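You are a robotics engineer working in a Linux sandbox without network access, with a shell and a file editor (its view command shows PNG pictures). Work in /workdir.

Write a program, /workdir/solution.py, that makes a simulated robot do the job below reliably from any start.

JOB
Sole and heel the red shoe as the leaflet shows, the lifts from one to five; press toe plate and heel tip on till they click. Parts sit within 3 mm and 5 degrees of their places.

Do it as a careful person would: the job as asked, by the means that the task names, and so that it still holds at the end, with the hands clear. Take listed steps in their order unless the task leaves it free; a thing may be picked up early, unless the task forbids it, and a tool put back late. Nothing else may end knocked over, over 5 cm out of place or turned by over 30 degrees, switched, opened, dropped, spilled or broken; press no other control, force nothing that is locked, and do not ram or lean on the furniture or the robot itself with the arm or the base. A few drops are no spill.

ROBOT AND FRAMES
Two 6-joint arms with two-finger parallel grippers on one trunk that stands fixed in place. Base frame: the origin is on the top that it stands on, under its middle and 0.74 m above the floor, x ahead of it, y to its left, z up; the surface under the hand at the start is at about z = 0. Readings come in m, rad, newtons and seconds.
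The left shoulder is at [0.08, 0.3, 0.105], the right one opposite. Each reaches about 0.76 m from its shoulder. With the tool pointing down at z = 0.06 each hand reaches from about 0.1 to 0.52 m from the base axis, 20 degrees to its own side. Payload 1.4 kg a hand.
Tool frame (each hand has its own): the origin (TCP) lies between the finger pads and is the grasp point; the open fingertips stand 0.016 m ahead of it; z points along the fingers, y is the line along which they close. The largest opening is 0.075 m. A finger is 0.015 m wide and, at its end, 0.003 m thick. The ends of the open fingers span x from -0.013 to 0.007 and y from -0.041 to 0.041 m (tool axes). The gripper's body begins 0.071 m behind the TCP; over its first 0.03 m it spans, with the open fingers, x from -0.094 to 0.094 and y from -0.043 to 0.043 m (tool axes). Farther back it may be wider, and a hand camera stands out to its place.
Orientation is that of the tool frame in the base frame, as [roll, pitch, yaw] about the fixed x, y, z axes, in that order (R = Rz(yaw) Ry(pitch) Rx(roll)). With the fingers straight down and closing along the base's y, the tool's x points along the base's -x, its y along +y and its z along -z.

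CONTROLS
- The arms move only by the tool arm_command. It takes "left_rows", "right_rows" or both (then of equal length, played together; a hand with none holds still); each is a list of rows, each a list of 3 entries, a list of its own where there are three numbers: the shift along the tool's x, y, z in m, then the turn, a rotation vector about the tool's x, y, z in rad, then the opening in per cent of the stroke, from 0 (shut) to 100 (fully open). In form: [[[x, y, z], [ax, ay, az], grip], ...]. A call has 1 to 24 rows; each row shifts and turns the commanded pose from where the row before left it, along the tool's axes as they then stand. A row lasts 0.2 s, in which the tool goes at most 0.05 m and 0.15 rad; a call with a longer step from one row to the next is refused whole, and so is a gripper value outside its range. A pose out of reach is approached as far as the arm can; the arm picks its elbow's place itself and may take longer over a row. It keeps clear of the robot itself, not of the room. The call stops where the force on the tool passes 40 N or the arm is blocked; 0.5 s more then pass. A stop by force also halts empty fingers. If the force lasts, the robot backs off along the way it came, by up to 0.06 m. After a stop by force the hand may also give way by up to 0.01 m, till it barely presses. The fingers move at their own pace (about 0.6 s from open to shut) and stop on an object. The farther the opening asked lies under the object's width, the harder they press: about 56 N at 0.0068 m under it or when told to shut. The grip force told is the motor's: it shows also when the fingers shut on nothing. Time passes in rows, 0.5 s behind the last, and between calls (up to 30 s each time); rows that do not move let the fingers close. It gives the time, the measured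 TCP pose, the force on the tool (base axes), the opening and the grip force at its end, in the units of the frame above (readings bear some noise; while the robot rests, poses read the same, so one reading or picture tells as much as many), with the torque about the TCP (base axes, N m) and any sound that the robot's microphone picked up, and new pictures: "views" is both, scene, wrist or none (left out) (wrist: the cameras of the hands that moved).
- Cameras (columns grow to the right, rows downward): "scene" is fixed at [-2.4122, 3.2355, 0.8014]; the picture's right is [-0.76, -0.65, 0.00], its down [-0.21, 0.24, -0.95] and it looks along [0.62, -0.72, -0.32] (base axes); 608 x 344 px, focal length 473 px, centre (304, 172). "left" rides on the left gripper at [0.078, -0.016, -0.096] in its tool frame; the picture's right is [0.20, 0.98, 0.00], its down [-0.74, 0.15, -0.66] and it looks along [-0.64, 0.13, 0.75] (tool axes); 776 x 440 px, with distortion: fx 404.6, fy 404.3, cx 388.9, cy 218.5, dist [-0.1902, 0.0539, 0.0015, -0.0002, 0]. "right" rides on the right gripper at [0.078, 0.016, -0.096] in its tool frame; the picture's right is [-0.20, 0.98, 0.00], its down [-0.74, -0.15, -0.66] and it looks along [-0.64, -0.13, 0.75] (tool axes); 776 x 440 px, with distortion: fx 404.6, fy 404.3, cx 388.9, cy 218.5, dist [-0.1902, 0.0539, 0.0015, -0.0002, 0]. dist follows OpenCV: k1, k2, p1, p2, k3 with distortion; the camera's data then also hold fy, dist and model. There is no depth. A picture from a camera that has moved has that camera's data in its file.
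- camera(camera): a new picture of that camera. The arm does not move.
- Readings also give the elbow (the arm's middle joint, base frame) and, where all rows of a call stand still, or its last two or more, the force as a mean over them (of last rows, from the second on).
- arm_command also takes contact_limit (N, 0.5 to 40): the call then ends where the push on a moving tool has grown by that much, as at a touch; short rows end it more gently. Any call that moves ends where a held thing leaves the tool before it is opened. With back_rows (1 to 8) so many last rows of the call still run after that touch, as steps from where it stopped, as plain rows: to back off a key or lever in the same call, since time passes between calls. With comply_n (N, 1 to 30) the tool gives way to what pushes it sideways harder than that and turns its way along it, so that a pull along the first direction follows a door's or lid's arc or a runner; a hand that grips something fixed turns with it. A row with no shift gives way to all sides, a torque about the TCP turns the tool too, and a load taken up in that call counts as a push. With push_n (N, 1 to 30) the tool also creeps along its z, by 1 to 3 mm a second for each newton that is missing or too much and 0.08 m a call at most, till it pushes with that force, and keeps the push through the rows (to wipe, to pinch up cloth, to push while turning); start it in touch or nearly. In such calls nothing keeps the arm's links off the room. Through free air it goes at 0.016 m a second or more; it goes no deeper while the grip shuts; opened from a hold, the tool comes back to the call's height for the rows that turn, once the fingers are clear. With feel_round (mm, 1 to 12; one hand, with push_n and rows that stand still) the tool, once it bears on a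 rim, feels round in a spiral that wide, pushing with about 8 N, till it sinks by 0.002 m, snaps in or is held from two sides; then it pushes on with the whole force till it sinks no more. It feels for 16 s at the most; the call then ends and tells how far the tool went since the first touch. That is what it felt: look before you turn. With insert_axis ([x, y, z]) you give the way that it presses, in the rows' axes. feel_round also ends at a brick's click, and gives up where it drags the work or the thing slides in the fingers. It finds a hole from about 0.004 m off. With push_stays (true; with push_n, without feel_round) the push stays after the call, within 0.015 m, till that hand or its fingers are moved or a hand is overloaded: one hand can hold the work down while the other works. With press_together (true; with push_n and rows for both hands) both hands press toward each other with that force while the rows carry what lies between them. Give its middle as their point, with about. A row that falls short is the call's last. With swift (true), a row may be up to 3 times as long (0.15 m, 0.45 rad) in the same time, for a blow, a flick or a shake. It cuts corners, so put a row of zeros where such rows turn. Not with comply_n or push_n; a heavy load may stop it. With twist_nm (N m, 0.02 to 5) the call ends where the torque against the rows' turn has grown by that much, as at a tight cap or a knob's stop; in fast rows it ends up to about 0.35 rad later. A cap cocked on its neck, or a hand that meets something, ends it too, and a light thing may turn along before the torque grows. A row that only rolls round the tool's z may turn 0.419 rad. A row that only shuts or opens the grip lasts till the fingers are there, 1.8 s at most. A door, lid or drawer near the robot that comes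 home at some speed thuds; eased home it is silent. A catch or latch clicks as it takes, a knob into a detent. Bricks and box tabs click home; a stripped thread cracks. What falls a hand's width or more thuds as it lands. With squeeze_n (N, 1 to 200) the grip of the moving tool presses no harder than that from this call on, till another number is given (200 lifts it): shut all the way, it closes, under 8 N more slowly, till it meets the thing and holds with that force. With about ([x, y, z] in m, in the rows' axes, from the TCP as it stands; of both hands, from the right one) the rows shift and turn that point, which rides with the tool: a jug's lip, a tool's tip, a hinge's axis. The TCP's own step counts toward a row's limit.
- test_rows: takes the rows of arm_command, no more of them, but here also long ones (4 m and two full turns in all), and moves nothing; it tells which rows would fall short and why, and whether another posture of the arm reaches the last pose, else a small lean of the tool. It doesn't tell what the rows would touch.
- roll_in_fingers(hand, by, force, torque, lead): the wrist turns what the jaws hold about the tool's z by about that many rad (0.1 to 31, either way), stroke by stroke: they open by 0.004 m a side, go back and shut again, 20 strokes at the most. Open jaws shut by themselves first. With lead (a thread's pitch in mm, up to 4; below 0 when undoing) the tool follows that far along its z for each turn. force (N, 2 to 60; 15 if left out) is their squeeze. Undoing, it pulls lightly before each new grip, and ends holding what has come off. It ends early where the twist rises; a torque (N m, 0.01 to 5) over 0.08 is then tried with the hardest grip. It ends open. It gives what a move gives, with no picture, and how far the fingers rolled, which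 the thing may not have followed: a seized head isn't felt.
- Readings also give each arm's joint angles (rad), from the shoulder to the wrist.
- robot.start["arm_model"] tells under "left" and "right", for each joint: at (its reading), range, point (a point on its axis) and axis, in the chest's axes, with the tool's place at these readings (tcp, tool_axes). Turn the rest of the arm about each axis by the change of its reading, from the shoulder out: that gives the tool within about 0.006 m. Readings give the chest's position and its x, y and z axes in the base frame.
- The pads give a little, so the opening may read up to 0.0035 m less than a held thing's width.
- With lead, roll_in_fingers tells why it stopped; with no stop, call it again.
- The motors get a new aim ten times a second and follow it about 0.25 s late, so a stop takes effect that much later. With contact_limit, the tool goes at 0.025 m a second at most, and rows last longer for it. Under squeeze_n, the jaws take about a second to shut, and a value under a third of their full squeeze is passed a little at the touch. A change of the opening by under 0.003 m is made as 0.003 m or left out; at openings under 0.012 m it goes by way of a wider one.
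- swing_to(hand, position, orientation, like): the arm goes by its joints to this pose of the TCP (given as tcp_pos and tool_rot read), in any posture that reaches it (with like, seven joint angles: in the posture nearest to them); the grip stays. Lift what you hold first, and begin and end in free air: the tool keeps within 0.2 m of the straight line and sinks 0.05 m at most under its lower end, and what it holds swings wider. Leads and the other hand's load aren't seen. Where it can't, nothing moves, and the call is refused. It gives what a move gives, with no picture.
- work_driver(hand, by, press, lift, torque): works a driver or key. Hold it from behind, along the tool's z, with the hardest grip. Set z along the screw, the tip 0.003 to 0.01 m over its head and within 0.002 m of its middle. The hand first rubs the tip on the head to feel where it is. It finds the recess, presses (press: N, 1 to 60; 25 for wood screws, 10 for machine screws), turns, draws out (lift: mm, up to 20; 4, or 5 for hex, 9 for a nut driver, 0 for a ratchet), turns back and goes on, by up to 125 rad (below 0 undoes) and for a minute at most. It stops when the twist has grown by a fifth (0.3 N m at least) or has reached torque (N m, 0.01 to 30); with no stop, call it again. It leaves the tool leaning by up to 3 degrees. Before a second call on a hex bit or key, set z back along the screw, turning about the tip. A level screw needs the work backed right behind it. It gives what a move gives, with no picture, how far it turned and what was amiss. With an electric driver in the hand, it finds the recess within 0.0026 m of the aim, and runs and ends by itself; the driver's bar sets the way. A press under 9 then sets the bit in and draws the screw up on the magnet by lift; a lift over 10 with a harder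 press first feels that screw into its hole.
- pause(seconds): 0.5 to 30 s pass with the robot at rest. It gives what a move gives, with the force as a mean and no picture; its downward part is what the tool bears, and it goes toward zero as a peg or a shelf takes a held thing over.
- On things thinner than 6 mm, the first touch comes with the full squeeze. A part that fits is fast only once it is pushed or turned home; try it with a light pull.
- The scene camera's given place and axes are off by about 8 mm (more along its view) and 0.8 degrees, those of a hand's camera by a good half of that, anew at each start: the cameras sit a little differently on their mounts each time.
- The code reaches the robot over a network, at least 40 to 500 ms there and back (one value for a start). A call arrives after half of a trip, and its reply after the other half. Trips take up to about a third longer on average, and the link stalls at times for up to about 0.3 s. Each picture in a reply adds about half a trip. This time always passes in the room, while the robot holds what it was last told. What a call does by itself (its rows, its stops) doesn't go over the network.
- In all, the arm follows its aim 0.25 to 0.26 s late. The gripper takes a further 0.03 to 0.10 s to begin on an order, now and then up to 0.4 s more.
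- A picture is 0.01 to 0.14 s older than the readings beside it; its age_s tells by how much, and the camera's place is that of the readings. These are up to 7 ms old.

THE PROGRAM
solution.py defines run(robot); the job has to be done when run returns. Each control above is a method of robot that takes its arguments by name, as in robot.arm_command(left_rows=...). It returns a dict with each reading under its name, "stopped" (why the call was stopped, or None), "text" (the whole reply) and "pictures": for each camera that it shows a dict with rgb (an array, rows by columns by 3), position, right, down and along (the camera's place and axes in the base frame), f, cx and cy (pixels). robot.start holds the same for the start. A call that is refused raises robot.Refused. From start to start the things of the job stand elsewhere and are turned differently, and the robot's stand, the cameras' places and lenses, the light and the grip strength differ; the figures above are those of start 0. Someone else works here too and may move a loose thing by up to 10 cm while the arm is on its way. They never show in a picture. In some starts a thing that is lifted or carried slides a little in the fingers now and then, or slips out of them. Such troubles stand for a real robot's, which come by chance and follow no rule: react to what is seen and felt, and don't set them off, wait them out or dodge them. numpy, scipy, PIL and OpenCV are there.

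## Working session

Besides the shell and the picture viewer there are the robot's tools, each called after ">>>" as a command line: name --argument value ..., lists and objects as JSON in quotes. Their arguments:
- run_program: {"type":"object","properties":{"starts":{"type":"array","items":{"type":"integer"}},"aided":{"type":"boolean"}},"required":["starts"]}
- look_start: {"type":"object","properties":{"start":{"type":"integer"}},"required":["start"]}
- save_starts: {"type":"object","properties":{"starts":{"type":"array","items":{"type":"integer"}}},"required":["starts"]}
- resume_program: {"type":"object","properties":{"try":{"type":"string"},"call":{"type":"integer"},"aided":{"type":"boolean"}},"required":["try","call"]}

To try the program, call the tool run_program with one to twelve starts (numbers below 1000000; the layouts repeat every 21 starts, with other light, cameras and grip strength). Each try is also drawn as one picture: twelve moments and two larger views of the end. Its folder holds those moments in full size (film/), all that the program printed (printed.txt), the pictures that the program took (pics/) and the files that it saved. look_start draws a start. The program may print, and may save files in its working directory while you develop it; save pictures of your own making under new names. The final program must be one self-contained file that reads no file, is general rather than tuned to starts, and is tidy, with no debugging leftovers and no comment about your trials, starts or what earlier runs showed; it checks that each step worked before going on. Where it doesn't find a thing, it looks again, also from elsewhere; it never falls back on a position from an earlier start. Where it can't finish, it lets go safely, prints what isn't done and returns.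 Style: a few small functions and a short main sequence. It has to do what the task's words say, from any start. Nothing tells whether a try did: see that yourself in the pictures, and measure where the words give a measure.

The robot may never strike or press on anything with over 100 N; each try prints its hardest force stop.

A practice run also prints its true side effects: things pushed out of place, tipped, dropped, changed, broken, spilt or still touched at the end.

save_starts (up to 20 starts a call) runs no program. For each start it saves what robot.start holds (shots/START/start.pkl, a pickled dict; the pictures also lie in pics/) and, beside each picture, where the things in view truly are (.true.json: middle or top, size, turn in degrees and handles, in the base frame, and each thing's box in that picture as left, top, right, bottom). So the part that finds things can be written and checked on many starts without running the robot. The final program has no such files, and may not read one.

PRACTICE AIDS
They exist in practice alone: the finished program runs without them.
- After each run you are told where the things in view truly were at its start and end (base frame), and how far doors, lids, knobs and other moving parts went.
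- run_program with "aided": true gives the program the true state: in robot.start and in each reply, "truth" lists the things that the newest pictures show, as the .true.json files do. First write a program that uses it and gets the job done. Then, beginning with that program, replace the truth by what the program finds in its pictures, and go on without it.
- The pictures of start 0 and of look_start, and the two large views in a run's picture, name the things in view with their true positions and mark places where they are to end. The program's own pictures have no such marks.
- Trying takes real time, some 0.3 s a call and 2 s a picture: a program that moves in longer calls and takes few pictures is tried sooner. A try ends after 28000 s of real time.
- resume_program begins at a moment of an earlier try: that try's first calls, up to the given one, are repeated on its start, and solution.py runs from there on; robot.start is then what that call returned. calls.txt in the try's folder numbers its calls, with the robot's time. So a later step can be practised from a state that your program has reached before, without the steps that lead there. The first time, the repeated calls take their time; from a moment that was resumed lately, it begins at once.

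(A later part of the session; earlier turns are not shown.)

```bash
cd /workdir; sed -n '/fit_part toe plate/,$p' runs/019_start14/log.txt | cut -c1-200 | head -330
```

```text
[131 163s] fit_part toe plate
[131 163s] advance toe plate
[131 163s] confirm toe plate
[134 170s]   look l shoe:0.78/0.3 toepl:0.77/1.3 loc [ 0.   0.1 -0. ] F [-1.6 -0.6 -0.2] 
[134 170s]    confirm -> True
[134 170s] choose_grip toe plate
[135 170s]   grip left tilt 42 [ 0. -0.  0.  0.  0. 90.] (np.float64(0.03577740740740741), False) at [318.7 255.7  20.2  -0.1   0.2 -69.3]
[135 170s] pick left toe plate  
[138 176s]   look l shoe:0.68/0.3 toepl:0.79/1.0 loc [-0.5 -1.3  0.3] F [-0.1 -0.7  1.6] 
[140 178s]   look l toepl:0.85/1.2 loc [-0.2 -0.2  0. ] F [-0.4  0.5  1.7] 
[142 181s]    !! stopped in row 1 (left hand): the force on the tool changed by as much as w []
[143 181s]   look l toepl:0.85/1.2 loc [-0.1 -0.4  0.1] F [-1.7  1.3  1.8] 
[144 182s]    !! stopped in row 2 (left hand): the force on the tool changed by as much as w []
[145 182s]   look l toepl:0.83/1.2 loc [-0.2 -0.4 -0. ] F [-6.8  3.3  3.1] 
[146 183s]    !! stopped in row 2 (left hand): the force on the tool changed by as much as w []
[147 183s]   look l toepl:0.83/1.2 loc [-0.8 -1.  -0.3] F [-9.6  1.8  9.4] 
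[148 185s]    !! stopped in row 2 (left hand): the force on the tool changed by as much as w []
[149 185s]   look l toepl:0.83/1.2 loc [-0.8 -1.1 -0.3] F [-9.1  1.5 10.7] 
[150 186s]    !! stopped in row 2 (left hand): the force on the tool changed by as much as w []
[151 186s]   look l toepl:0.78/1.2 loc [-1.8 -1.  -0.8] F [-14.    4.7   8.3] 
>>>> The fingers missed the toe plate.
[152 188s] recover
[156 192s] advance toe plate
[156 192s] confirm toe plate
[158 197s]   look l shoe:0.74/0.4 toepl:0.79/1.3 loc [0.1 0.9 0. ] F [ 2.8 -1.   1.7] 
[158 197s]    confirm -> True
[158 197s] choose_grip toe plate
[159 197s]   grip left tilt 42 [ 0. -0.  0.  0.  0. 90.] (np.float64(0.03577740740740741), False) at [318.7 255.7  20.1  -0.2   0.4 -69.4]
[159 197s] pick left toe plate  
[162 203s]   look l shoe:0.64/0.3 toepl:0.78/1.0 loc [-0.  -0.6  0. ] F [-0.6 -0.5  2.2] 
[164 206s]   look l toepl:0.81/1.2 loc [ 0.  -0.4  0.1] F [-0.7 -1.1  1.5] 
[166 208s]    !! stopped in row 1 (left hand): the force on the tool changed by as much as w []
[167 208s]   look l toepl:0.82/1.2 loc [ 0.2 -0.3  0.2] F [-5.8  0.8  1.7] 
[168 209s]    !! stopped in row 2 (left hand): the force on the tool changed by as much as w []
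[169 209s]   look l toepl:0.79/1.2 loc [ 0.1 -0.3  0.1] F [-9.1  1.8  2.3] 
[170 210s]    !! stopped in row 2 (left hand): the force on the tool changed by as much as w []
[171 210s]   look l toepl:0.78/1.2 loc [-0.1 -0.2 -0. ] F [-8.3  2.9  3.5] 
[172 212s]    !! stopped in row 2 (left hand): the force on the tool changed by as much as w []
[173 212s]   look l toepl:0.79/1.2 loc [-0.1 -0.1 -0. ] F [-9.7  4.6  4.7] 
[174 213s]    !! stopped in row 2 (left hand): the force on the tool changed by as much as w []
[175 213s]   look l toepl:0.81/1.2 loc [-0.6 -0.8 -0.2] F [-11.2   2.    5.8] 
>>>> The fingers missed the toe plate.
[176 215s] recover
[180 219s] advance toe plate
[180 219s] confirm toe plate
[182 224s]   look l shoe:0.77/0.4 toepl:0.76/1.3 loc [0.5 0.8 0.2] F [-0.3  0.7  2.4] 
[182 224s]    confirm -> True
[182 224s] choose_grip toe plate
[183 224s]   grip left tilt 42 [ 0. -0.  0.  0.  0. 90.] (np.float64(0.03577740740740741), False) at [318.6 255.7  20.1  -0.2   0.5 -69.4]
[183 224s] pick left toe plate  
[186 230s]   look l shoe:0.68/0.3 toepl:0.77/0.9 loc [ 0.1 -0.3  0.2] F [-1.7  0.   0.1] 
[188 232s]   look l toepl:0.86/1.2 loc [ 0.  -0.2  0.1] F [-0.6  0.1  2.1] 
[191 234s]   look l toepl:0.89/1.2 loc [0.1 0.2 0. ] F [-4.1  1.7  1.2] 
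[193 236s]   look l toepl:0.90/1.2 loc [-0.1  0.5 -0.1] F [0.5 0.1 3.1] 
[195 236s]   look l toepl:0.91/1.2 loc [ 0.   0.6 -0. ] F [-2.6  4.8 -0.1] 
[197 238s]   look l toepl:0.91/1.2 loc [-0.1  0.9 -0.1] F [-5.2  6.8  2.8] 
[199 238s]   look l toepl:0.90/1.2 loc [-0.4  1.  -0.3] F [0.  6.4 3. ] 
[202 241s]   held 0.87/0.9 moved [-0.5 -0.1  0.  -0.1 -0.2 -0.6] w 0.0221
[202 241s]   look l  loc [0. 0. 0.] F [-0.2  1.4 -2.3] 
[202 241s] set_down left
[204 247s]   look l shoe:0.74/0.5 loc [ 0.4 -0.   0.3] F [-0.4  0.8  3.6] 
[206 250s]    !! stopped in row 4 (left hand): the force on the tool changed by as much as w []
[206 250s] let_go left
[210 254s]   look l shoe:0.68/0.4 toepl:0.91/1.2 loc [0.2 0.2 0.3] F [ 1.6 -1.6 -0.2] 
[210 254s]    advance -> False
[210 254s] advance toe plate
[210 254s] confirm toe plate
[212 260s]   look l toepl:0.72/1.3 loc [-0. -0.  0.] F [ 0.4 -0.2  2.5] 
[212 260s]    confirm -> True
[212 260s] choose_grip toe plate
[213 260s]   grip left tilt 21 [ 0. -0.  0.  0.  0. 90.] (np.float64(0.03577740740740741), True) at [206.6 111.6   1.1  -0.2   0.1 -75.3]
[213 260s] pick left toe plate  
[216 266s]   look l toepl:0.86/1.2 loc [-0.   0.1 -0.1] F [0.6 0.2 1. ] 
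[218 267s]   look l toepl:0.85/1.2 loc [ 0.2  0.  -0. ] F [-0.3  0.8  1.5] 
[221 270s]   look l toepl:0.90/1.2 loc [0.2 0.1 0.1] F [-0.6  0.1  1. ] 
[223 271s]   look l toepl:0.91/1.2 loc [ 0.1 -0.2  0.1] F [-1.4  0.1  5.1] 
[226 274s]   held 0.84/1.0 moved [ 0.   0.3  0.3 -0.2  0.1  0.1] w 0.0224
[226 274s]   look l  loc [0. 0. 0.] F [-0.2  0.  -3.7] 
[226 274s] insert toe plate
[228 278s]   look l shoe:0.74/1.1 loc [-0.1 -0.2 -0. ] F [-4.2  3.7 -4. ]  seat [ 1.3 -3.8 22.4 -0.  -0.4  0.1] T[ 1.2 -4.4 22.2] yaw 0 tilt 0
[230 279s]   look l shoe:0.72/1.0 loc [-0.1 -0.2  0.1] F [ 1.7 -2.3  1.5]  seat [-0.5  0.7 10.4 -0.1  0.2  0.3] T[-0.8  0.6 10.2] yaw 0 tilt 1
[230 279s] thread toe plate
[232 281s]   look l shoe:0.75/1.0 loc [-0.2 -0.   0.2] F [ 3.6 -4.1  1.6]  seat [-1.2 -0.1  6.1  0.2  0.2 -0.2] T[-0.8  0.6  6.2] yaw 0 tilt 1
[234 282s]   look l shoe:0.76/1.0 loc [-0.1  0.1  0.2] F [-2.4  2.5 -3. ]  seat [ 0.9  1.9  7.7  0.3  0.  -0.2] T[1.2 1.6 7.2] yaw 0 tilt 1
[236 283s]   look l shoe:0.75/1.0 loc [-0.2 -0.1  0.1] F [ 4.1 -4.1  1.9]  seat [-0.9  0.3  5.1 -0.   0.4 -0.1] T[-0.8  0.6  5.2] yaw 0 tilt 1
[238 284s]   look l shoe:0.77/1.0 loc [0.  0.  0.2] F [ 2.9 -3.   2.5]  seat [-1.1 -1.   5.4 -0.3  0.1 -0.3] T[-0.8 -0.4  5.2] yaw 0 tilt 1
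[240 285s]   look l shoe:0.76/1.0 loc [-0.2  0.1  0.1] F [ 3.3 -3.6  2.4]  seat [-0.5 -1.1  5.  -0.1  0.1 -0.4] T[-0.8 -0.4  4.2] yaw 0 tilt 1
[242 287s]   look l shoe:0.74/1.0 loc [-0.1 -0.2  0.1] F [ 0.3 -0.5 -1.5]  seat [ 0.3  0.7  7.3  0.1 -0.2  0. ] T[0.2 0.6 7.2] yaw 0 tilt 1
[244 288s]   look l shoe:0.77/1.0 loc [-0.1  0.1  0.2] F [ 3.3 -2.   1.3]  seat [ 0.3 -0.5  6.3  0.  -0.1  0. ] T[ 0.2 -0.4  6.2] yaw 0 tilt 1
[246 289s]   look l shoe:0.74/1.0 loc [-0.2 -0.3 -0.1] F [ 4.1 -4.8  5.4]  seat [ 0.1 -0.6  1.6  0.  -0.2  0. ] T[ 0.2 -0.4  1.2] yaw 0 tilt 1
[247 294s]    !! stopped in row 3 (left hand): it sank and bears again, or is held from two  ['the left tool went since the first touch: [-0.0003, 0.0001, -0.0014]', 'heard: snap']
[247 294s]    thread -> True
[247 294s] let_go left
[250 299s] inspect toe plate
[251 299s]     check 0.83/1.2 False [ 0.   0.1  0.1 -0.   0.   0. ]
[251 299s]   inspected toe plate True [ 0.   0.1  0.1 -0.   0.   0. ] [ 0.2 -0.4  0.2] yaw 0 tilt 0
[251 299s]    advance -> True
[251 299s] fit_part lift 1
[251 299s] advance lift 1
[251 299s] seek lift 1
[254 304s]   look r  loc [0. 0. 0.] F [ 0.7 -0.9  1.1] 
[256 306s]   look r  loc [0. 0. 0.] F [ 2.7 -1.4  2.3] 
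[258 310s]   look r  loc [0. 0. 0.] F [-3.4 -1.2 -1.7] 
[260 313s]   look r  loc [0. 0. 0.] F [-0.7 -1.5  0.5] 
[260 313s] confirm lift 1
[262 317s]   look r lift1:0.78/1.3 loc [ 0.  -0.  -0.1] F [-1.5 -1.2 -0.3] 
[262 317s]    confirm -> True
[262 317s] choose_grip lift 1
[263 317s]   grip right tilt 15 [ 0.2 -0.   0.   0.   0.  90. ] (np.float64(0.072695), False) at [ 360.5 -199.    21.4    0.1   -0.2 -100.5]
[263 317s] pick right lift 1  
[266 322s]   look r lift1:0.87/1.3 lift3:0.88/0.8 lift5:0.76/1.4 heelt:0.64/1.4 loc [-0.1  0.  -0.1] F [-1.4 -1.1 -0.7] 
[268 325s]   look r lift1:0.86/1.3 lift3:0.90/0.6 lift5:0.79/1.4 loc [ 0.2  0.6 -0.2] F [ 0.  -0.4  1.6] 
[271 327s]   look r lift1:0.80/1.3 lift3:0.90/0.6 lift5:0.77/1.4 heelt:0.74/1.4 loc [ 0.3  0.3 -0.1] F [0.2 0.6 1.8] 
[273 328s]   look r lift1:0.77/1.3 lift3:0.89/0.5 lift5:0.77/1.4 heelt:0.73/1.4 loc [-0.1 -0.4  0. ] F [ 0.9 -0.6  1.9] 
[276 332s]   held 0.70/1.1 moved [-0.1  0.3  0.4  0.   0.   0. ] w 0.0593
[276 332s]   look r lift3:0.87/1.0 lift5:0.79/1.4 heelt:0.74/1.4 loc [ 0.2 -0.1  0.1] F [ 0.5 -0.3 -1.8] 
[276 332s] set_down right
[279 339s]   look r lift2:0.91/0.9 lift3:0.77/1.3 lift5:0.75/1.3 loc [ 0.1 -0.1 -0. ] F [-1.3 -7.2 -2.2] 
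[281 342s]    !! stopped in row 5 (right hand): the force on the tool changed by as much as  []
[281 342s] let_go right
[285 346s]   look r lift2:0.89/0.7 lift1:0.93/1.3 loc [-0.  0.  0.] F [-0.9 -2.4 -0.5] 
[285 346s]    advance -> False
[285 346s] advance lift 1
[285 346s] confirm lift 1
[288 354s]   look l lift1:0.92/1.3 loc [0.  0.1 0.1] F [-0.5  0.1  1. ] 
[288 354s]    confirm -> True
[288 354s] choose_grip lift 1
[289 354s]   grip left tilt 15 [ 0.2 -0.   0.   0.   0.  90. ] (np.float64(0.072695), True) at [206.7 106.9   2.    0.2  -0.1 -75.1]
[289 354s] pick left lift 1  
[292 360s]   look l lift1:0.93/1.3 loc [-0.  -0.1 -0.1] F [0.3 0.3 2.4] 
[294 362s]   look l lift1:0.94/1.3 loc [ 0.2 -0.1 -0. ] F [-0.6 -0.1  2.3] 
[297 364s]   look l lift1:0.93/1.3 loc [0.2 0.  0.1] F [-1.   0.2  1.5] 
[299 366s]   look l lift1:0.94/1.3 loc [-0.1  0.1 -0. ] F [0.4 0.4 2.3] 
[302 368s]   look l  loc [0. 0. 0.] F [ 0.1 -0.5 -2.5] 
[302 368s] insert lift 1
[304 372s]   look l shoe:0.73/0.4 loc [ 0.3 -0.4  0.2] F [-4.3  0.5 -3.5]  seat [ 2.3 -1.6 53.5 -0.3 -0.3 -0.1] T[ 2.5 -1.4 53.2] yaw 0 tilt 1
[306 374s]   look l shoe:0.73/0.4 loc [ 0.5 -0.5  0.3] F [ 3.1 -2.5  2.2]  seat [-0.1  0.1 39.6  0.3 -0.   0. ] T[ 0.5  0.6 39.2] yaw 0 tilt 0
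[306 374s] thread lift 1
[308 375s]   look l shoe:0.77/0.5 loc [ 0.4 -0.2  0.2] F [ 2.9 -2.5  2.9]  seat [-1.  -0.6 35.5 -0.1  0.2  0.1] T[-0.5 -0.4 35.2] yaw 0 tilt 0
[310 376s]   look l shoe:0.74/0.5 loc [0.3 0.3 0.1] F [-2.8  0.8 -2.3]  seat [-0.4  0.4 36.3  0.2  0.2 -0.1] T[-0.5  0.6 36.2] yaw 0 tilt 0
[312 378s]   look l shoe:0.75/0.5 loc [0.2 0.4 0.1] F [-4.5  1.3 -2. ]  seat [-0.3  0.4 36.2  0.1  0.2 -0.1] T[-0.5  0.6 36.2] yaw 0 tilt 0
[314 379s]   look l shoe:0.77/0.5 loc [ 0.5 -0.1  0.2] F [-3.4  0.6 -3.7]  seat [-0.6  0.7 36.  -0.1 -0.4  0.2] T[-0.5  0.6 36.2] yaw 0 tilt 0
[316 380s]   look l shoe:0.74/0.5 loc [0.  0.3 0.1] F [ 2.8 -0.4  2.4]  seat [-0.   0.3 36.4  0.  -0.2 -0.1] T[-0.5  0.6 36.2] yaw 0 tilt 0
[318 382s]   look l shoe:0.80/0.5 loc [0.1 0.1 0.1] F [ 4.3 -2.   1.1]  seat [-0.1 -1.  29.5 -0.1 -0.2 -0.1] T[-0.5 -0.4 29.2] yaw 0 tilt 0
[318 382s]    thread -> True
[320 384s]   look l shoe:0.73/0.6 loc [0.1 0.4 0.2] F [2.  0.1 2.1]  seat [ 0.3 -0.6  3.6  0.  -0.1 -0.1] T[ 0.5 -0.4  4.2] yaw 0 tilt 0
[321 386s] let_go left
[324 390s] inspect lift 1
[325 390s]     check 0.71/1.3 False [ 0.2 -0.1  0.1  0.2 -0.  -0.1]
[325 390s]   inspected lift 1 True [ 0.2 -0.1  0.1  0.2 -0.  -0.1] [ 0.5 -0.4  0.2] yaw 0 tilt 0
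[325 390s]    advance -> True
[325 390s] fit_part lift 2
[325 390s] advance lift 2
[325 390s] confirm lift 2
[328 397s]   look r lift2:0.88/1.2 lift3:0.74/1.4 lift4:0.88/0.4 lift5:0.73/1.0 heelt:0.77/1.4 loc [-0.1  0.2  0. ] F [-3.  -4.3 -2. ] 
[328 397s]    confirm -> True
[328 397s] choose_grip lift 2
[329 397s]   grip right tilt 15 [ 0.1 -0.   0.   0.   0.  90. ] (np.float64(0.07140149999999999), False) at [ 294.2  -92.4   21.7    0.4   -0.6 -101.5]
[329 397s] pick right lift 2  
[332 404s]   look r lift2:0.91/1.3 lift3:0.84/1.3 lift4:0.85/1.3 lift5:0.78/1.3 heelt:0.74/0.8 loc [0.1 0.1 0. ] F [0.7 0.3 1.5] 
[334 406s]   look r lift2:0.89/1.3 lift3:0.81/1.3 lift4:0.82/1.3 lift5:0.84/1.3 heelt:0.69/0.8 loc [-0.1  0.1  0. ] F [-3.3 -2.4 -0.9] 
[337 408s]   look r lift2:0.88/1.3 lift3:0.77/1.3 lift4:0.82/1.3 lift5:0.87/1.3 heelt:0.71/0.7 loc [-0.2 -0.2  0.3] F [-0.5  0.6  1.7] 
[339 409s]   look r lift2:0.88/1.3 lift3:0.82/1.3 lift4:0.81/1.3 lift5:0.87/1.3 heelt:0.68/0.6 loc [-0.2 -0.1  0.2] F [2.1 1.5 1.1] 
[341 410s]   look r lift2:0.89/1.3 lift3:0.83/1.3 lift4:0.81/1.3 lift5:0.86/1.3 heelt:0.68/0.6 loc [0.2 0.1 0.2] F [-3.4 -1.9 -0.3] 
[343 411s]   look r lift2:0.88/1.3 lift3:0.81/1.3 lift4:0.81/1.3 lift5:0.85/1.3 heelt:0.69/0.6 loc [0.2 0.1 0.2] F [ 0.1  0.1 -0.2] 
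[346 415s]   look r lift3:0.80/1.3 lift4:0.84/1.3 lift5:0.84/1.2 heelt:0.69/0.4 loc [ 0.3 -0.2  0.3] F [-0.3  0.3 -1.9] 
[346 415s] set_down right
[348 420s]   look r lift3:0.76/1.3 lift5:0.75/1.3 loc [-0.  0.  0.] F [-0.8 -6.6 -1.6] 
[350 424s]    !! stopped in row 5 (right hand): the force on the tool changed by as much as  []
[350 424s] let_go right
[354 427s]   look r lift2:0.94/1.3 loc [-0. -0. -0.] F [-0.6 -2.9 -0.4] 
[354 427s]    advance -> False
[354 427s] advance lift 2
[354 427s] confirm lift 2
[357 436s]   look l lift2:0.95/1.3 loc [ 0.1 -0.   0.1] F [0.3 0.2 1.8] 
[357 436s]    confirm -> True
[357 436s] choose_grip lift 2
[358 436s]   grip left tilt 15 [ 0.1 -0.   0.   0.   0.  90. ] (np.float64(0.07140149999999999), True) at [204.8 111.7   2.7   0.3  -0.  -75.1]
[358 436s] pick left lift 2  
[361 442s]   look l lift2:0.96/1.3 loc [-0.1  0.5 -0.1] F [-1.1  4.2 -0.7] 
[363 444s]   look l lift2:0.96/1.3 loc [ 0.2  0.1 -0.1] F [ 1.7 -2.1  0.8] 
[366 446s]   look l lift2:0.96/1.3 loc [-0.2 -0.  -0.1] F [0.4 0.  2.7] 
[368 448s]   look l lift2:0.96/1.3 loc [-0.  0. -0.] F [1.  1.1 3.1] 
[371 450s]   held 0.94/1.1 moved [-0.2  0.2  0.1 -0.2  0.1 -0.3] w 0.058
[371 450s]   look l  loc [0. 0. 0.] F [-0.1 -2.4 -0.4] 
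[371 450s] insert lift 2
[373 455s]   look l shoe:0.68/0.5 loc [ 0.4 -0.2  0.1] F [-2.8 -0.2 -1.7]  seat [ 0.1 -1.6 47.9 -0.4 -0.3 -0.1] T[ 0.9 -1.4 47.2] yaw 0 tilt 1
[375 456s]   look l shoe:0.69/0.5 loc [-0.1  0.4  0. ] F [ 3.2 -0.1  3.2]  seat [-0.4  2.  33.   0.3  0.2 -0.1] T[-0.1  2.6 32.2] yaw 0 tilt 0
[375 456s] thread lift 2
[377 458s]   look l shoe:0.74/0.6 loc [0.2 0.4 0.1] F [ 5.  -0.8  2.2]  seat [-0.6 -0.2 30.  -0.   0.3 -0.2] T[-0.1  0.6 29.2] yaw 0 tilt 1
[379 459s]   look l shoe:0.75/0.6 loc [0.1 0.3 0. ] F [-1.   0.2 -1.5]  seat [-0.3 -0.  30.2 -0.1  0.2 -0.1] T[-0.1  0.6 29.2] yaw 0 tilt 1
[381 461s]   look l shoe:0.77/0.6 loc [ 0.3 -0.   0. ] F [ 2.9 -2.7  1.4]  seat [-0.8 -0.5 23.1 -0.3  0.2  0.1] T[-0.1 -0.4 23.2] yaw 0 tilt 1
[381 461s]    thread -> True
[383 463s]   look l shoe:0.77/0.6 loc [-0.   0.   0.2] F [ 2.7 -0.9  1.1]  seat [-0.6 -1.5  4.5  0.3 -0.1  0. ] T[-0.1 -0.4  4.2] yaw 0 tilt 0
[384 465s] let_go left
[387 468s] inspect lift 2
[388 468s]     check 0.72/1.3 False [-0.1 -0.6  0.3  0.4 -0.  -0.2]
[388 468s]   inspected lift 2 True [-0.1 -0.6  0.3  0.4 -0.  -0.2] [-0.1 -0.4  0.2] yaw 0 tilt 0
[388 468s]    advance -> True
[388 468s] fit_part lift 3
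[388 468s] advance lift 3
[388 468s] confirm lift 3
[391 475s]   look r lift3:0.84/1.4 lift5:0.82/0.9 heelt:0.79/1.0 loc [ 0.2  0.8 -0.1] F [-7.2 -2.3 -2.5] 
[391 475s]    confirm -> True
[391 475s] choose_grip lift 3
[392 475s]   grip right tilt 15 [ 0.1 -0.   0.   0.   0.  90. ] (np.float64(0.07020749999999999), False) at [ 462.  -126.2   20.7   -0.     0.1 -101.2]
[392 475s] pick right lift 3  
[396 484s]   look r lift3:0.88/1.3 heelt:0.79/1.4 loc [ 0.  -0.2  0.1] F [4.3 1.4 1.1] 
[398 486s]   look r lift3:0.85/1.3 heelt:0.79/1.4 loc [-0.2 -0.4  0.1] F [ 1.1 -0.4  2.6] 
[401 488s]   look r lift3:0.83/1.3 heelt:0.78/1.4 loc [ 0.  -0.4  0.3] F [6.4 2.2 0.1] 
[403 489s]   look r lift3:0.85/1.3 heelt:0.78/1.4 loc [-0.2 -0.2  0. ] F [2.8 0.1 0.8] 
[405 490s]   look r lift3:0.86/1.3 heelt:0.78/1.4 loc [0.1 0.2 0.2] F [-4.2 -1.9 -0.8] 
[407 491s]   look r lift3:0.84/1.3 heelt:0.75/1.4 loc [0.1 0.2 0.3] F [2.9 2.7 0.3] 
[409 492s]   look r lift3:0.84/1.3 heelt:0.76/1.4 loc [0.1 0.1 0.4] F [4.3 2.2 0.7] 
[412 496s]   held 0.76/1.1 moved [-0.1  0.3  0.3 -0.   0.2  0. ] w 0.0569
[412 496s]   look r heelt:0.78/1.4 loc [ 0.  -0.  -0.1] F [-3.6 -1.  -1.8] 
[412 496s] set_down right
[415 504s]   held 0.87/1.1 moved [-0.   0.1  0.1  0.3 -0.1  0.1] w 0.0569
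[415 504s]   look r lift5:0.76/1.3 loc [-0.  -0.  -0.1] F [-2.6 -6.8 -0.9] 
[417 507s]    !! stopped in row 6 (right hand): the force on the tool changed by as much as  []
[417 507s] let_go right
[421 511s]   look r lift3:0.94/1.3 loc [ 0.  0. -0.] F [ 0.4  1.2 -1.4] 
[421 511s]    advance -> False
[421 511s] advance lift 3
[421 511s] confirm lift 3
[424 520s]   look l lift3:0.94/1.3 loc [-0.1 -0.  -0. ] F [ 0.6 -0.2  0.8] 
[424 520s]    confirm -> True
[424 520s] choose_grip lift 3
[425 520s]   grip left tilt 15 [ 0.1 -0.   0.   0.   0.  90. ] (np.float64(0.07020749999999999), True) at [207.3 113.3   1.4   0.2  -0.1 -75.2]
[425 520s] pick left lift 3  
[428 526s]   look l lift3:0.94/1.2 loc [0.1 0.1 0. ] F [-0.2 -0.8  1.7] 
[430 528s]   look l lift3:0.95/1.2 loc [-0.2  0.2  0. ] F [1.2 0.8 2. ] 
[433 530s]   look l lift3:0.96/1.2 loc [-0.  -0.1 -0. ] F [-0.1 -0.1  1. ] 
[435 531s]   look l lift3:0.95/1.2 loc [ 0.  -0.2  0. ] F [-1.1  0.1  1.7] 
[438 534s]   look l  loc [0. 0. 0.] F [ 0.1  1.4 -2.4] 
[438 534s] insert lift 3
[440 539s]   look l shoe:0.63/0.5 loc [ 0.5 -0.2  0.1] F [-3.8  1.7 -1.6]  seat [ 0.  -1.  40.1 -0.2 -0.4  0.4] T[ 0.3 -1.4 40.2] yaw 0 tilt 1
[442 540s]   look l shoe:0.66/0.5 loc [ 0.   0.3 -0. ] F [ 4.2 -0.9  2.2]  seat [-0.2  0.7 28.6 -0.3  0.3  0.2] T[-0.7  0.6 29.2] yaw 0 tilt 1
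[442 540s] thread lift 3
[444 542s]   look l shoe:0.69/0.6 loc [0.2 0.2 0.1] F [ 1.8 -0.5  2.9]  seat [-0.5  0.  24.7  0.1  0.1 -0.2] T[-0.7 -0.4 25.2] yaw 0 tilt 0
[446 543s]   look l shoe:0.69/0.6 loc [0.2 0.2 0.1] F [ 1.3  0.8 -0.9]  seat [-0.4  0.4 24.7  0.2  0.1 -0.1] T[-0.7  0.6 25.2] yaw 0 tilt 0
[448 544s]   look l shoe:0.69/0.6 loc [ 0.1  0.1 -0.1] F [-0.9  0.8 -0.6]  seat [-0.3  0.6 23.7 -0.1  0.2 -0.1] T[-0.7  0.6 24.2] yaw 0 tilt 0
[450 546s]   look l shoe:0.70/0.6 loc [ 0.1 -0.1  0. ] F [ 1.5 -0.5  1. ]  seat [ 0.3  0.7 23.8  0.1 -0.1 -0.1] T[ 0.3  0.6 24.2] yaw 0 tilt 0
[452 547s]   look l shoe:0.70/0.6 loc [ 0.1 -0.1  0.1] F [ 2.  -1.1  1.1]  seat [ 0.2  0.6 23.8  0.1 -0.1 -0.1] T[ 0.3  0.6 24.2] yaw 0 tilt 0
[454 548s]   look l shoe:0.68/0.6 loc [ 0.2 -0.1  0.1] F [-1.3  0.3 -2.6]  seat [ 0.3  0.7 24.5  0.1 -0.1 -0.2] T[ 0.3  0.6 24.2] yaw 0 tilt 0
[456 550s]   look l shoe:0.68/0.6 loc [0.  0.2 0. ] F [ 2.9 -0.2  1.6]  seat [ 0.2  0.1 25.   0.2 -0.1 -0.1] T[ 0.3  0.6 25.2] yaw 0 tilt 0
[458 552s]   look l shoe:0.71/0.6 loc [ 0.   0.2 -0.1] F [ 4.  -1.2  3. ]  seat [-0.  -1.  17.9 -0.  -0.1  0.1] T[ 0.3 -0.4 18.2] yaw 0 tilt 0
[458 552s]    thread -> True
[460 553s]   look l shoe:0.69/0.7 loc [-0.1  0.2 -0.2] F [ 4.4 -1.1  2.5]  seat [ 0.4 -1.1  4.4 -0.  -0.   0.1] T[ 0.3 -0.4  4.2] yaw 0 tilt 1
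[461 555s] let_go left
[464 560s] inspect lift 3
[465 560s]     check 0.72/1.2 False [ 0.1 -0.9 -0.1  0.2  0.   0.1]
[465 560s]   inspected lift 3 True [ 0.1 -0.9 -0.1  0.2  0.   0.1] [ 0.3 -0.4  0.2] yaw 0 tilt 0
[465 560s]    advance -> True
[465 560s] fit_part lift 4
[465 560s] advance lift 4
[465 560s] confirm lift 4
[468 566s]   look r lift4:0.77/1.3 lift5:0.76/1.4 heelt:0.75/0.5 loc [-0.2  0.4  0.1] F [ 0.5 -0.3  1.7] 
[468 566s]    confirm -> True
[468 566s] choose_grip lift 4
[469 566s]   grip right tilt 15 [ 0.1 -0.   0.   0.   0.  90. ] (np.float64(0.069113), False) at [ 276.6 -183.9   21.9   -0.2   -0.  -101.1]
[469 566s] pick right lift 4  
[472 571s]   look r lift4:0.80/1.3 lift5:0.84/1.0 heelt:0.73/1.4 loc [ 0.3  0.3 -0. ] F [-0.8  1.7  2.2] 
[474 573s]   look r lift4:0.81/1.3 lift5:0.85/0.7 heelt:0.74/1.4 loc [-0.  -0.2 -0. ] F [ 1.1 -0.7  2.2] 
[477 576s]   look r lift4:0.76/1.3 lift5:0.86/0.7 heelt:0.73/1.4 loc [0.2 0.4 0.1] F [-0.2  0.1  1.2] 
[479 577s]   look r lift4:0.76/1.3 lift5:0.87/0.6 heelt:0.74/1.4 loc [0.1 0.4 0.1] F [-0.8  1.1  1.4] 
[482 580s]   held 0.74/1.1 moved [-0.1  0.2  0.3  0.   0.1 -0.2] w 0.0556
[482 580s]   look r lift5:0.82/1.1 heelt:0.72/1.4 loc [0.3 0.2 0.1] F [ 1.5  1.  -1.8] 
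[482 580s] set_down right
[484 586s]   look r lift5:0.75/1.3 loc [-0.  -0.  -0.1] F [-3.  -6.9 -1.9] 
[486 589s]    !! stopped in row 3 (right hand): the force on the tool changed by as much as  []
[486 589s] let_go right
[490 592s]   look r lift5:0.77/1.3 lift4:0.95/1.3 loc [ 0.  -0.  -0.1] F [ 0.1 -1.7 -2.2] 
[490 592s]    advance -> False
[490 592s] advance lift 4
[490 592s] confirm lift 4
[493 602s]   look l lift4:0.97/1.3 loc [ 0.3 -0.1  0.1] F [-0.8  0.8  1.2] 
[493 602s]    confirm -> True
[493 602s] choose_grip lift 4
[494 602s]   grip left tilt 15 [ 0.1 -0.   0.   0.   0.  90. ] (np.float64(0.069113), True) at [206.5 112.8   2.   -0.   -0.  -75.3]
[494 602s] pick left lift 4  
[497 607s]   look l lift4:0.96/1.3 loc [ 0.1  0.3 -0.1] F [-0.8  1.2  0.8] 
[499 610s]   look l lift4:0.96/1.3 loc [ 0.2 -0.  -0. ] F [0.3 0.2 1.8] 
[502 612s]   look l lift4:0.96/1.3 loc [-0.1  0.1  0. ] F [-0.1 -1.   1.7] 
[504 613s]   look l lift4:0.97/1.3 loc [-0.3  0.2 -0.1] F [-0.2  0.4  1.7] 
[507 616s]   held 0.94/1.1 moved [-0.1  0.3  0.3 -0.1 -0.1 -0.2] w 0.0556
[507 616s]   look l  loc [0. 0. 0.] F [-0.1  0.2 -2.6] 
[507 616s] insert lift 4
[509 620s]   look l shoe:0.61/0.6 loc [0.2 0.4 0.1] F [-1.4  0.3 -1.4]  seat [-0.4 -1.9 36.3 -0.  -0.1  0.1] T[-0.2 -1.4 36.2] yaw 0 tilt 0
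[511 622s]   look l shoe:0.69/0.6 loc [0.1 0.3 0.2] F [ 3.5 -1.7  2.3]  seat [-0.1 -0.1 21.2 -0.3  0.2  0.1] T[-0.2  0.6 21.2] yaw 0 tilt 0
[511 622s] thread lift 4
[513 624s]   look l shoe:0.68/0.6 loc [0.1 0.3 0.2] F [ 2.2 -0.5  2.3]  seat [-0.2  0.1 17.7  0.   0.  -0.2] T[-0.2  0.6 18.2] yaw 0 tilt 0
[515 625s]   look l shoe:0.70/0.7 loc [0.2 0.3 0.4] F [ 1.  -0.3  0.2]  seat [-0.2 -0.2 11.6 -0.1  0.  -0.2] T[-0.2 -0.4 11.2] yaw 0 tilt 0
[515 625s]    thread -> True
[517 627s]   look l shoe:0.68/0.7 loc [0.1 0.3 0.3] F [ 3.2 -0.7  2.5]  seat [ 0.6 -0.2  4.   0.1 -0.1 -0.1] T[ 0.8 -0.4  4.2] yaw 0 tilt 0
[518 628s] let_go left
[521 632s] inspect lift 4
[522 632s]     check 0.77/1.3 False [ 0.2 -0.2  0.1 -0.   0.   0. ]
[522 632s]   inspected lift 4 True [ 0.2 -0.2  0.1 -0.   0.   0. ] [ 0.8 -0.4  0.2] yaw 0 tilt 0
[522 632s]    advance -> True
[522 632s] fit_part lift 5
[522 632s] advance lift 5
[522 632s] confirm lift 5
[525 638s]   look r lift5:0.69/1.3 heelt:0.81/1.4 loc [ 0.1 -0.1 -0.3] F [-3.1 -2.6 -0.6] 
[525 638s]    confirm -> True
[525 638s] choose_grip lift 5
[526 638s]   grip right tilt 15 [ 0.1 -0.   0.   0.   0.  90. ] (np.float64(0.0678195), False) at [ 377.9 -110.9   21.4    0.1   -0.  -101.1]
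[526 638s] pick right lift 5  
[529 645s]   look r lift5:0.85/1.3 heelt:0.70/0.7 loc [-0.2  0.1 -0.1] F [-0.1 -0.6  1.3] 
[531 648s]   look r lift5:0.86/1.3 heelt:0.71/0.3 loc [-0.3 -0.  -0.1] F [-0.3 -0.1  1.4] 
[534 650s]   look r lift5:0.86/1.3 loc [-0.2 -0.1  0. ] F [2.2 1.1 1. ] 
[536 651s]   look r lift5:0.85/1.3 loc [-0.5 -0.4 -0.2] F [-0.5 -0.8  2.2] 
[538 652s]   look r lift5:0.85/1.3 loc [ 0.1 -0.4  0.3] F [4.  2.6 0.3] 
[540 653s]   look r lift5:0.83/1.3 loc [0.5 0.1 0.3] F [ 0.4  0.  -2.4] 
[542 654s]   look r lift5:0.82/1.3 loc [0.1 0.3 0.1] F [-1.3 -1.1 -1.7] 
[545 658s]   held 0.77/1.1 moved [ 0.   0.7  0.9 -0.   0.1 -0.2] w 0.0546
[545 658s]   look r heelt:0.73/0.6 loc [ 0.1 -0.   0. ] F [-1.7 -1.5 -1.6] 
[545 658s] set_down right
[548 664s]   look r  loc [0. 0. 0.] F [-2.  -7.  -0.8] 
[550 668s]    !! stopped in row 6 (right hand): the force on the tool changed by as much as  []
[550 668s] let_go right
[554 672s]   look r lift5:0.87/1.3 loc [ 0. -0.  0.] F [1.3 5.3 0.9] 
[554 672s]    advance -> False
[554 672s] advance lift 5
[554 672s] confirm lift 5
[557 680s]   look l lift5:0.93/1.3 loc [ 0.1 -0.  -0. ] F [ 0.  -1.6  1. ] 
[557 680s]    confirm -> True
[557 680s] choose_grip lift 5
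[558 680s]   grip left tilt 15 [ 0.1 -0.   0.   0.   0.  90. ] (np.float64(0.0678195), True) at [206.6 114.3   1.9   0.    0.  -75.4]
[558 680s] pick left lift 5  
```

```bash
cd /workdir; sed -n '/insert cork/,$p' runs/019_start13/log.txt | cut -c1-200 | head -90; echo; echo ======; sed -n '/insert cork/,$p' runs/019_start2/log.txt | cut -c1-200 | head -130
```

```text
[103 151s] insert cork filler
[105 157s]   look l shoe:0.59/1.4 toepl:0.81/0.6 loc [ 0.1 -0.3 -0. ] F [-3.1  3.5 -3.2]  seat [ 1.8  0.  22.   0.3  0.  -0.1] T[ 2.1 -0.6 22.4] yaw 0 tilt 0
[107 159s]   look l shoe:0.62/1.4 toepl:0.84/0.6 loc [ 0.2 -0.5  0. ] F [-0.9  0.6 -2.5]  seat [-1.3 -1.8  8.9 -0.2  0.5  0.3] T[-0.9 -2.6  8.4] yaw 0 tilt 1
[109 160s]   look l shoe:0.66/1.3 toepl:0.82/0.6 loc [-0.  -0.6 -0.1] F [ 3.4 -3.8  4.2]  seat [-1.4 -1.2  5.2 -0.2  0.6  0.4] T[-0.9 -1.6  5.4] yaw 1 tilt 1
[111 162s]   look l shoe:0.63/1.3 toepl:0.81/0.6 loc [ 0.1 -0.4  0.1] F [-0.8 -0.2 -0.6]  seat [-1.4 -1.   5.5 -0.3  0.2  0.2] T[-0.9 -1.6  5.4] yaw 0 tilt 1
[113 164s]   look l shoe:0.64/1.4 toepl:0.84/0.6 loc [ 0.1 -0.2  0. ] F [0.1 0.9 0.2]  seat [-1.1 -0.8  5.5 -0.   0.1  0. ] T[-0.9 -1.6  5.4] yaw 0 tilt 1
[115 166s]   look l shoe:0.63/1.4 toepl:0.83/0.6 loc [ 0.  -0.1  0.1] F [-3.7  3.9 -3.2]  seat [-1.1 -0.3  5.8  0.1  0.1 -0.1] T[-0.9 -0.6  5.4] yaw 0 tilt 1
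[117 168s]   look l shoe:0.62/1.4 toepl:0.82/0.6 loc [-0.1  0.1  0. ] F [-3.9  3.7 -3.2]  seat [-1.  -0.3  5.9 -0.   0.2 -0.1] T[-0.9 -0.6  5.4] yaw 0 tilt 1
[118 170s] let_go left
[121 176s] inspect cork filler
[122 176s]     check 0.71/1.3 True [-3.3 -0.3  2.3  0.6  4.4 -0.4]
[122 176s]   inspected cork filler False [-3.3 -0.3  2.3  0.6  4.4 -0.4] [-2.9 -0.6  2.4] yaw 0 tilt 5
[122 176s]    advance -> False
[122 176s] advance cork filler
[122 176s] confirm cork filler
[124 178s]   look l shoe:0.62/1.7 toepl:0.61/0.5 loc [-0.1 -0.1  0.1] F [ 2.1 -2.8  2.5] 
[126 181s]   look l shoe:0.60/1.1 corkf:0.61/1.0 loc [-0.  -0.2  0.1] F [ 2.  -2.1  2.4] 
[126 181s]    confirm -> True
[126 181s] choose_grip cork filler
[132 181s]   grip right tilt 42 [-13.    1.1   0.    0.    0.  180. ] (np.float64(0.06475382349536683), False) at [335.   57.2 152.6  -0.6   0.6 -90.6]
[132 181s] pick right cork filler  
[136 195s]   look r shoe:0.65/1.2 loc [-0.3  0.1 -0.2] F [-4.9 -4.  -3. ] 
>>>> The cork filler is not where it was.
[136 195s] recover
[138 198s] advance cork filler
[138 198s] confirm cork filler
[141 208s]   look l shoe:0.62/1.7 toepl:0.72/0.5 loc [0.1 0.2 0.1] F [-2.4  3.  -4.8] 
[143 210s]   look l shoe:0.62/1.0 corkf:0.60/1.0 loc [-0.1 -0.  -0. ] F [-2.7  2.1 -2.8] 
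[145 215s]   look l shoe:0.65/1.8 toepl:0.80/1.1 loc [ 0.2 -0.3  0. ] F [-1.6  3.2 -3.8] 
[147 221s]   look l shoe:0.63/0.9 corkf:0.61/1.0 loc [-0.1  0.3 -0.5] F [-2.9  0.6 -2.7] 
[147 221s]    confirm -> True
[147 221s] choose_grip cork filler
[148 221s]   grip right tilt 37 [-13.    1.1   0.    0.    0.  180. ] (np.float64(0.06475382349536683), False) at [335.8  55.3 150.    0.4  -1.4 -89.7]
[148 221s] pick right cork filler  
>>>> Stopped: the right hand cannot reach a place. Not done: cork filler, sole, toe plate, lift 1, lift 2, lift 3, lift 4, lift 5, heel tip.
[150 232s] recover
>>>> cpu 24

======
[99 133s] insert cork filler
[100 138s]    !! stopped in row 21 (left hand): the held thing left the tool; the commanded  ['heard: thud']
>>>> The cork filler slipped from the fingers.
[100 138s] recover
[102 141s] advance cork filler
[102 141s] seek cork filler
[104 145s]   look l shoe:0.77/1.7 loc [-0.2 -0.2  0.2] F [-0.3  1.8 -3.8] 
[106 148s]   look l  loc [0. 0. 0.] F [-0.7 -0.6  2.5] 
[106 148s] confirm cork filler
[106 148s]    confirm -> False
[109 157s]   look r  loc [0. 0. 0.] F [-4.  -3.8 -1.8] 
[109 157s] confirm cork filler
[111 162s]   look r corkf:0.62/1.3 loc [-0.  0. -0.] F [-3.5 -1.5 -0.4] 
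[111 162s]    confirm -> True
[111 162s] choose_grip cork filler
[112 162s]   grip right tilt 15 [ 0.1 -0.   0.   0.   0.  90. ] (np.float64(0.062161747177262236), False) at [366.4 -96.5  18.7  -0.3   0.1  82.8]
[112 162s] pick right cork filler  
[115 169s]   look r corkf:0.53/1.3 loc [0.1 0.1 0.1] F [-4.4 -1.8 -1. ] 
[117 172s]   look r corkf:0.52/1.3 loc [0.1 0.2 0.1] F [-0.2 -0.4  1.6] 
[120 175s]   look r corkf:0.51/1.3 loc [-0.  -0.1  0.2] F [3.6 1.6 1.1] 
[122 176s]   look r  loc [0. 0. 0.] F [-4.7 -3.6 -0.4] 
>>>> The cork filler is not where it was.
[122 176s] recover
[125 180s] advance cork filler
[125 180s] confirm cork filler
[127 186s]   look r corkf:0.61/1.3 loc [ 0.3 -0.1  0. ] F [-3.7 -2.6 -1.6] 
[127 186s]    confirm -> True
[127 186s] choose_grip cork filler
[128 186s]   grip right tilt 15 [ 0.1 -0.   0.   0.   0.  90. ] (np.float64(0.062161747177262236), False) at [366.3 -94.9  20.2  -0.6   0.6  82.9]
[128 186s] pick right cork filler  
[131 193s]   look r corkf:0.51/1.3 loc [-0.2 -0.6 -0.3] F [-4.8 -3.2 -1.8] 
[133 195s]   look r corkf:0.53/1.3 loc [-0.3 -1.1 -0.3] F [ 0.3 -0.5  1.8] 
[136 198s]   look r corkf:0.52/1.3 loc [-0.2 -0.9 -0.1] F [-0.5 -0.8  1.2] 
[138 200s]   look r  loc [0. 0. 0.] F [0.4 0.  2.6] 
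>>>> The cork filler is not where it was.
[138 200s] recover
[141 204s] advance cork filler
[141 204s] confirm cork filler
[144 210s]   look r corkf:0.65/1.3 loc [ 0.2 -0.2 -0.1] F [-1.5 -0.6  2.2] 
[144 210s]    confirm -> True
[144 210s] choose_grip cork filler
[145 210s]   grip right tilt 15 [ 0.1 -0.   0.   0.   0.  90. ] (np.float64(0.062161747177262236), False) at [366.2 -94.7  19.5  -0.7   0.7  82.6]
[145 210s] pick right cork filler  
[148 218s]   look r corkf:0.53/1.3 loc [ 0.  -0.4 -0.2] F [-4.4 -3.  -0.8] 
[150 220s]   look r corkf:0.52/1.3 loc [ 0.1 -0.4  0. ] F [1.8 0.6 0.9] 
[153 223s]   look r corkf:0.51/1.3 loc [-0.2 -0.3 -0. ] F [ 0.5 -0.5  2.6] 
[155 224s]   look r  loc [0. 0. 0.] F [-0.4 -1.   2.5] 
>>>> The cork filler is not where it was.
[155 224s] recover
[158 228s] advance cork filler
[158 228s] confirm cork filler
[161 235s]   look r corkf:0.63/1.3 loc [ 0.2 -0.  -0. ] F [-1.9 -1.2 -0.4] 
[161 235s]    confirm -> True
[161 235s] choose_grip cork filler
[162 235s]   grip right tilt 15 [ 0.1 -0.   0.   0.   0.  90. ] (np.float64(0.062161747177262236), False) at [366.2 -94.5  19.1  -0.8   0.8  82.5]
[162 235s] pick right cork filler  
[165 242s]   look r corkf:0.52/1.3 loc [ 0.  -0.2 -0.1] F [-3.9 -1.8 -1.6] 
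[167 245s]   look r corkf:0.52/1.3 loc [ 0.2 -0.1  0.1] F [-2.7 -1.6  0.1] 
[170 248s]   look r  loc [0. 0. 0.] F [ 2.9  4.1 -0.2] 
>>>> The cork filler is not where it was.
[170 248s] recover
[173 252s] advance cork filler
[173 252s] confirm cork filler
[176 259s]   look r corkf:0.61/1.3 loc [ 0.1  0.  -0. ] F [-4.5 -3.5 -2.2] 
[176 259s]    confirm -> True
[176 259s] choose_grip cork filler
[177 259s]   grip right tilt 15 [ 0.1 -0.   0.   0.   0.  90. ] (np.float64(0.062161747177262236), False) at [366.4 -94.3  18.8  -0.8   0.9  82.4]
[177 259s] pick right cork filler  
[180 266s]   look r corkf:0.53/1.3 loc [-0.1  0.  -0.1] F [-5.5 -2.4 -1.5] 
[182 269s]   look r corkf:0.53/1.3 loc [ 0.1 -0.1  0.1] F [-0.7  0.   1.7] 
[185 272s]   look r corkf:0.52/1.3 loc [-0.1 -0.2  0.1] F [0.1 0.1 0.9] 
[187 273s]   look r  loc [0. 0. 0.] F [ 1.6 -0.4  1.2] 
>>>> The cork filler is not where it was.
[187 273s] recover
[190 277s] advance cork filler
[190 277s] confirm cork filler
[193 284s]   look r corkf:0.62/1.3 loc [ 0.2 -0.2 -0. ] F [-2.8 -1.8 -1.7] 
[193 284s]    confirm -> True
[193 284s] choose_grip cork filler
[194 284s]   grip right tilt 15 [ 0.1 -0.   0.   0.   0.  90. ] (np.float64(0.062161747177262236), False) at [366.3 -94.2  18.8  -0.9   1.   82.2]
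[194 284s] pick right cork filler  
[197 291s]   look r corkf:0.52/1.3 loc [-0.  -0.5 -0.2] F [-3.3 -1.7 -1.3] 
[199 293s]   look r corkf:0.54/1.3 loc [-0.2 -0.9 -0.1] F [2.2 1.9 1.1] 
[202 296s]   look r corkf:0.53/1.3 loc [ 0.1 -0.5  0.1] F [1.5 0.6 1.4] 
[204 298s]   look r  loc [0. 0. 0.] F [0.2 0.8 1.8] 
>>>> The cork filler is not where it was.
[204 298s] recover
[207 302s] advance cork filler
[207 302s] confirm cork filler
[210 309s]   look r  loc [0. 0. 0.] F [-0.5  0.   0.1] 
[212 311s]   look r corkf:0.59/1.3 loc [-0.2 -0.9 -0.4] F [-3.3 -2.6 -1.3] 
[214 317s]   look r  loc [0. 0. 0.] F [-4.9 -1.9 -0.9] 
[214 317s]    confirm -> False
[214 317s] seek cork filler
[216 322s]   look r  loc [0. 0. 0.] F [-2.8 -2.8 -2.7] 
[216 322s] confirm cork filler
[219 330s]   look l toepl:0.86/1.4 corkf:0.96/1.3 loc [-0.  -0.  -0.1] F [-2.3  3.1 -1.2] 
[219 330s]    confirm -> True
[219 330s] choose_grip cork filler
[220 330s]   grip left tilt 15 [ 0.1 -0.   0.   0.   0.  90. ] (np.float64(0.062161747177262236), True) at [ 231.    95.2    2.    -0.    -0.1 -104.5]
[220 330s] pick left cork filler  
[223 335s]   look l sole:0.81/0.5 corkf:0.94/1.3 loc [-0.4 -0.2 -0. ] F [-2.1  0.7  3.1] 
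[224 336s]    !! stopped in row 2 (left hand): the force on the tool changed by as much as w []
[225 336s]   look l sole:0.78/0.5 corkf:0.95/1.3 loc [-0.1  0.2  0.1] F [-3.8  2.1  1.2] 
[227 340s]    !! stopped in row 2 (left hand): the force on the tool changed by as much as w []
[228 340s]   look l sole:0.73/0.6 toepl:0.71/0.3 corkf:0.95/1.3 loc [0.1 0.1 0.1] F [-1.7  1.5 -0.8] 
[229 341s]    !! stopped in row 2 (left hand): the force on the tool changed by as much as w []
[230 341s]   look l sole:0.74/0.6 toepl:0.67/0.3 corkf:0.95/1.3 loc [ 0.1 -0.2  0. ] F [-1.8  2.1 -0.9] 
[231 343s]    !! stopped in row 2 (left hand): the force on the tool changed by as much as w []
[232 343s]   look l sole:0.74/0.6 toepl:0.72/0.3 corkf:0.94/1.3 loc [-0.3  0.4 -0. ] F [-2.5  2.4 -0.5] 
[233 345s]    !! stopped in row 2 (left hand): the force on the tool changed by as much as w []
[234 345s]   look l sole:0.70/0.6 toepl:0.67/0.3 corkf:0.94/1.3 loc [-0.  -0.2  0. ] F [-1.8  1.4 -1.1] 
[235 347s]    !! stopped in row 3 (left hand): the force on the tool changed by as much as w []
[236 347s]   look l corkf:0.95/1.3 loc [0.2 0.1 0.1] F [-0.9 -0.2 -1.6] 
>>>> The fingers missed the cork filler.
[237 349s] recover
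[239 352s] advance cork filler
[239 352s] confirm cork filler
[239 352s]    confirm -> False
[239 352s] seek cork filler
[241 356s]   look l shoe:0.79/0.6 loc [0.2 0.2 0.1] F [ 0.2 -0.5  1.6] 
[241 356s] confirm cork filler
[243 358s]   look l sole:0.92/0.2 corkf:0.95/1.3 loc [ 0.  -0.  -0.1] F [-0.2  0.5  0.6] 
[243 358s]    confirm -> True
[243 358s] choose_grip cork filler
[244 358s]   grip left tilt 15 [ 0.1 -0.   0.   0.   0.  90. ] (np.float64(0.062161747177262236), True) at [ 229.4   94.8    3.2   -0.1   -0.1 -104.6]
[244 358s] pick left cork filler  
[247 364s]   look l sole:0.79/0.5 corkf:0.95/1.3 loc [-0.2 -0.3 -0.2] F [-4.1  1.6  5.3] 
[248 365s]    !! stopped in row 2 (left hand): the force on the tool changed by as much as w []
[249 365s]   look l sole:0.78/0.5 corkf:0.94/1.3 loc [ 0.  -0.3 -0.1] F [-3.6  0.8 -0.3] 
```

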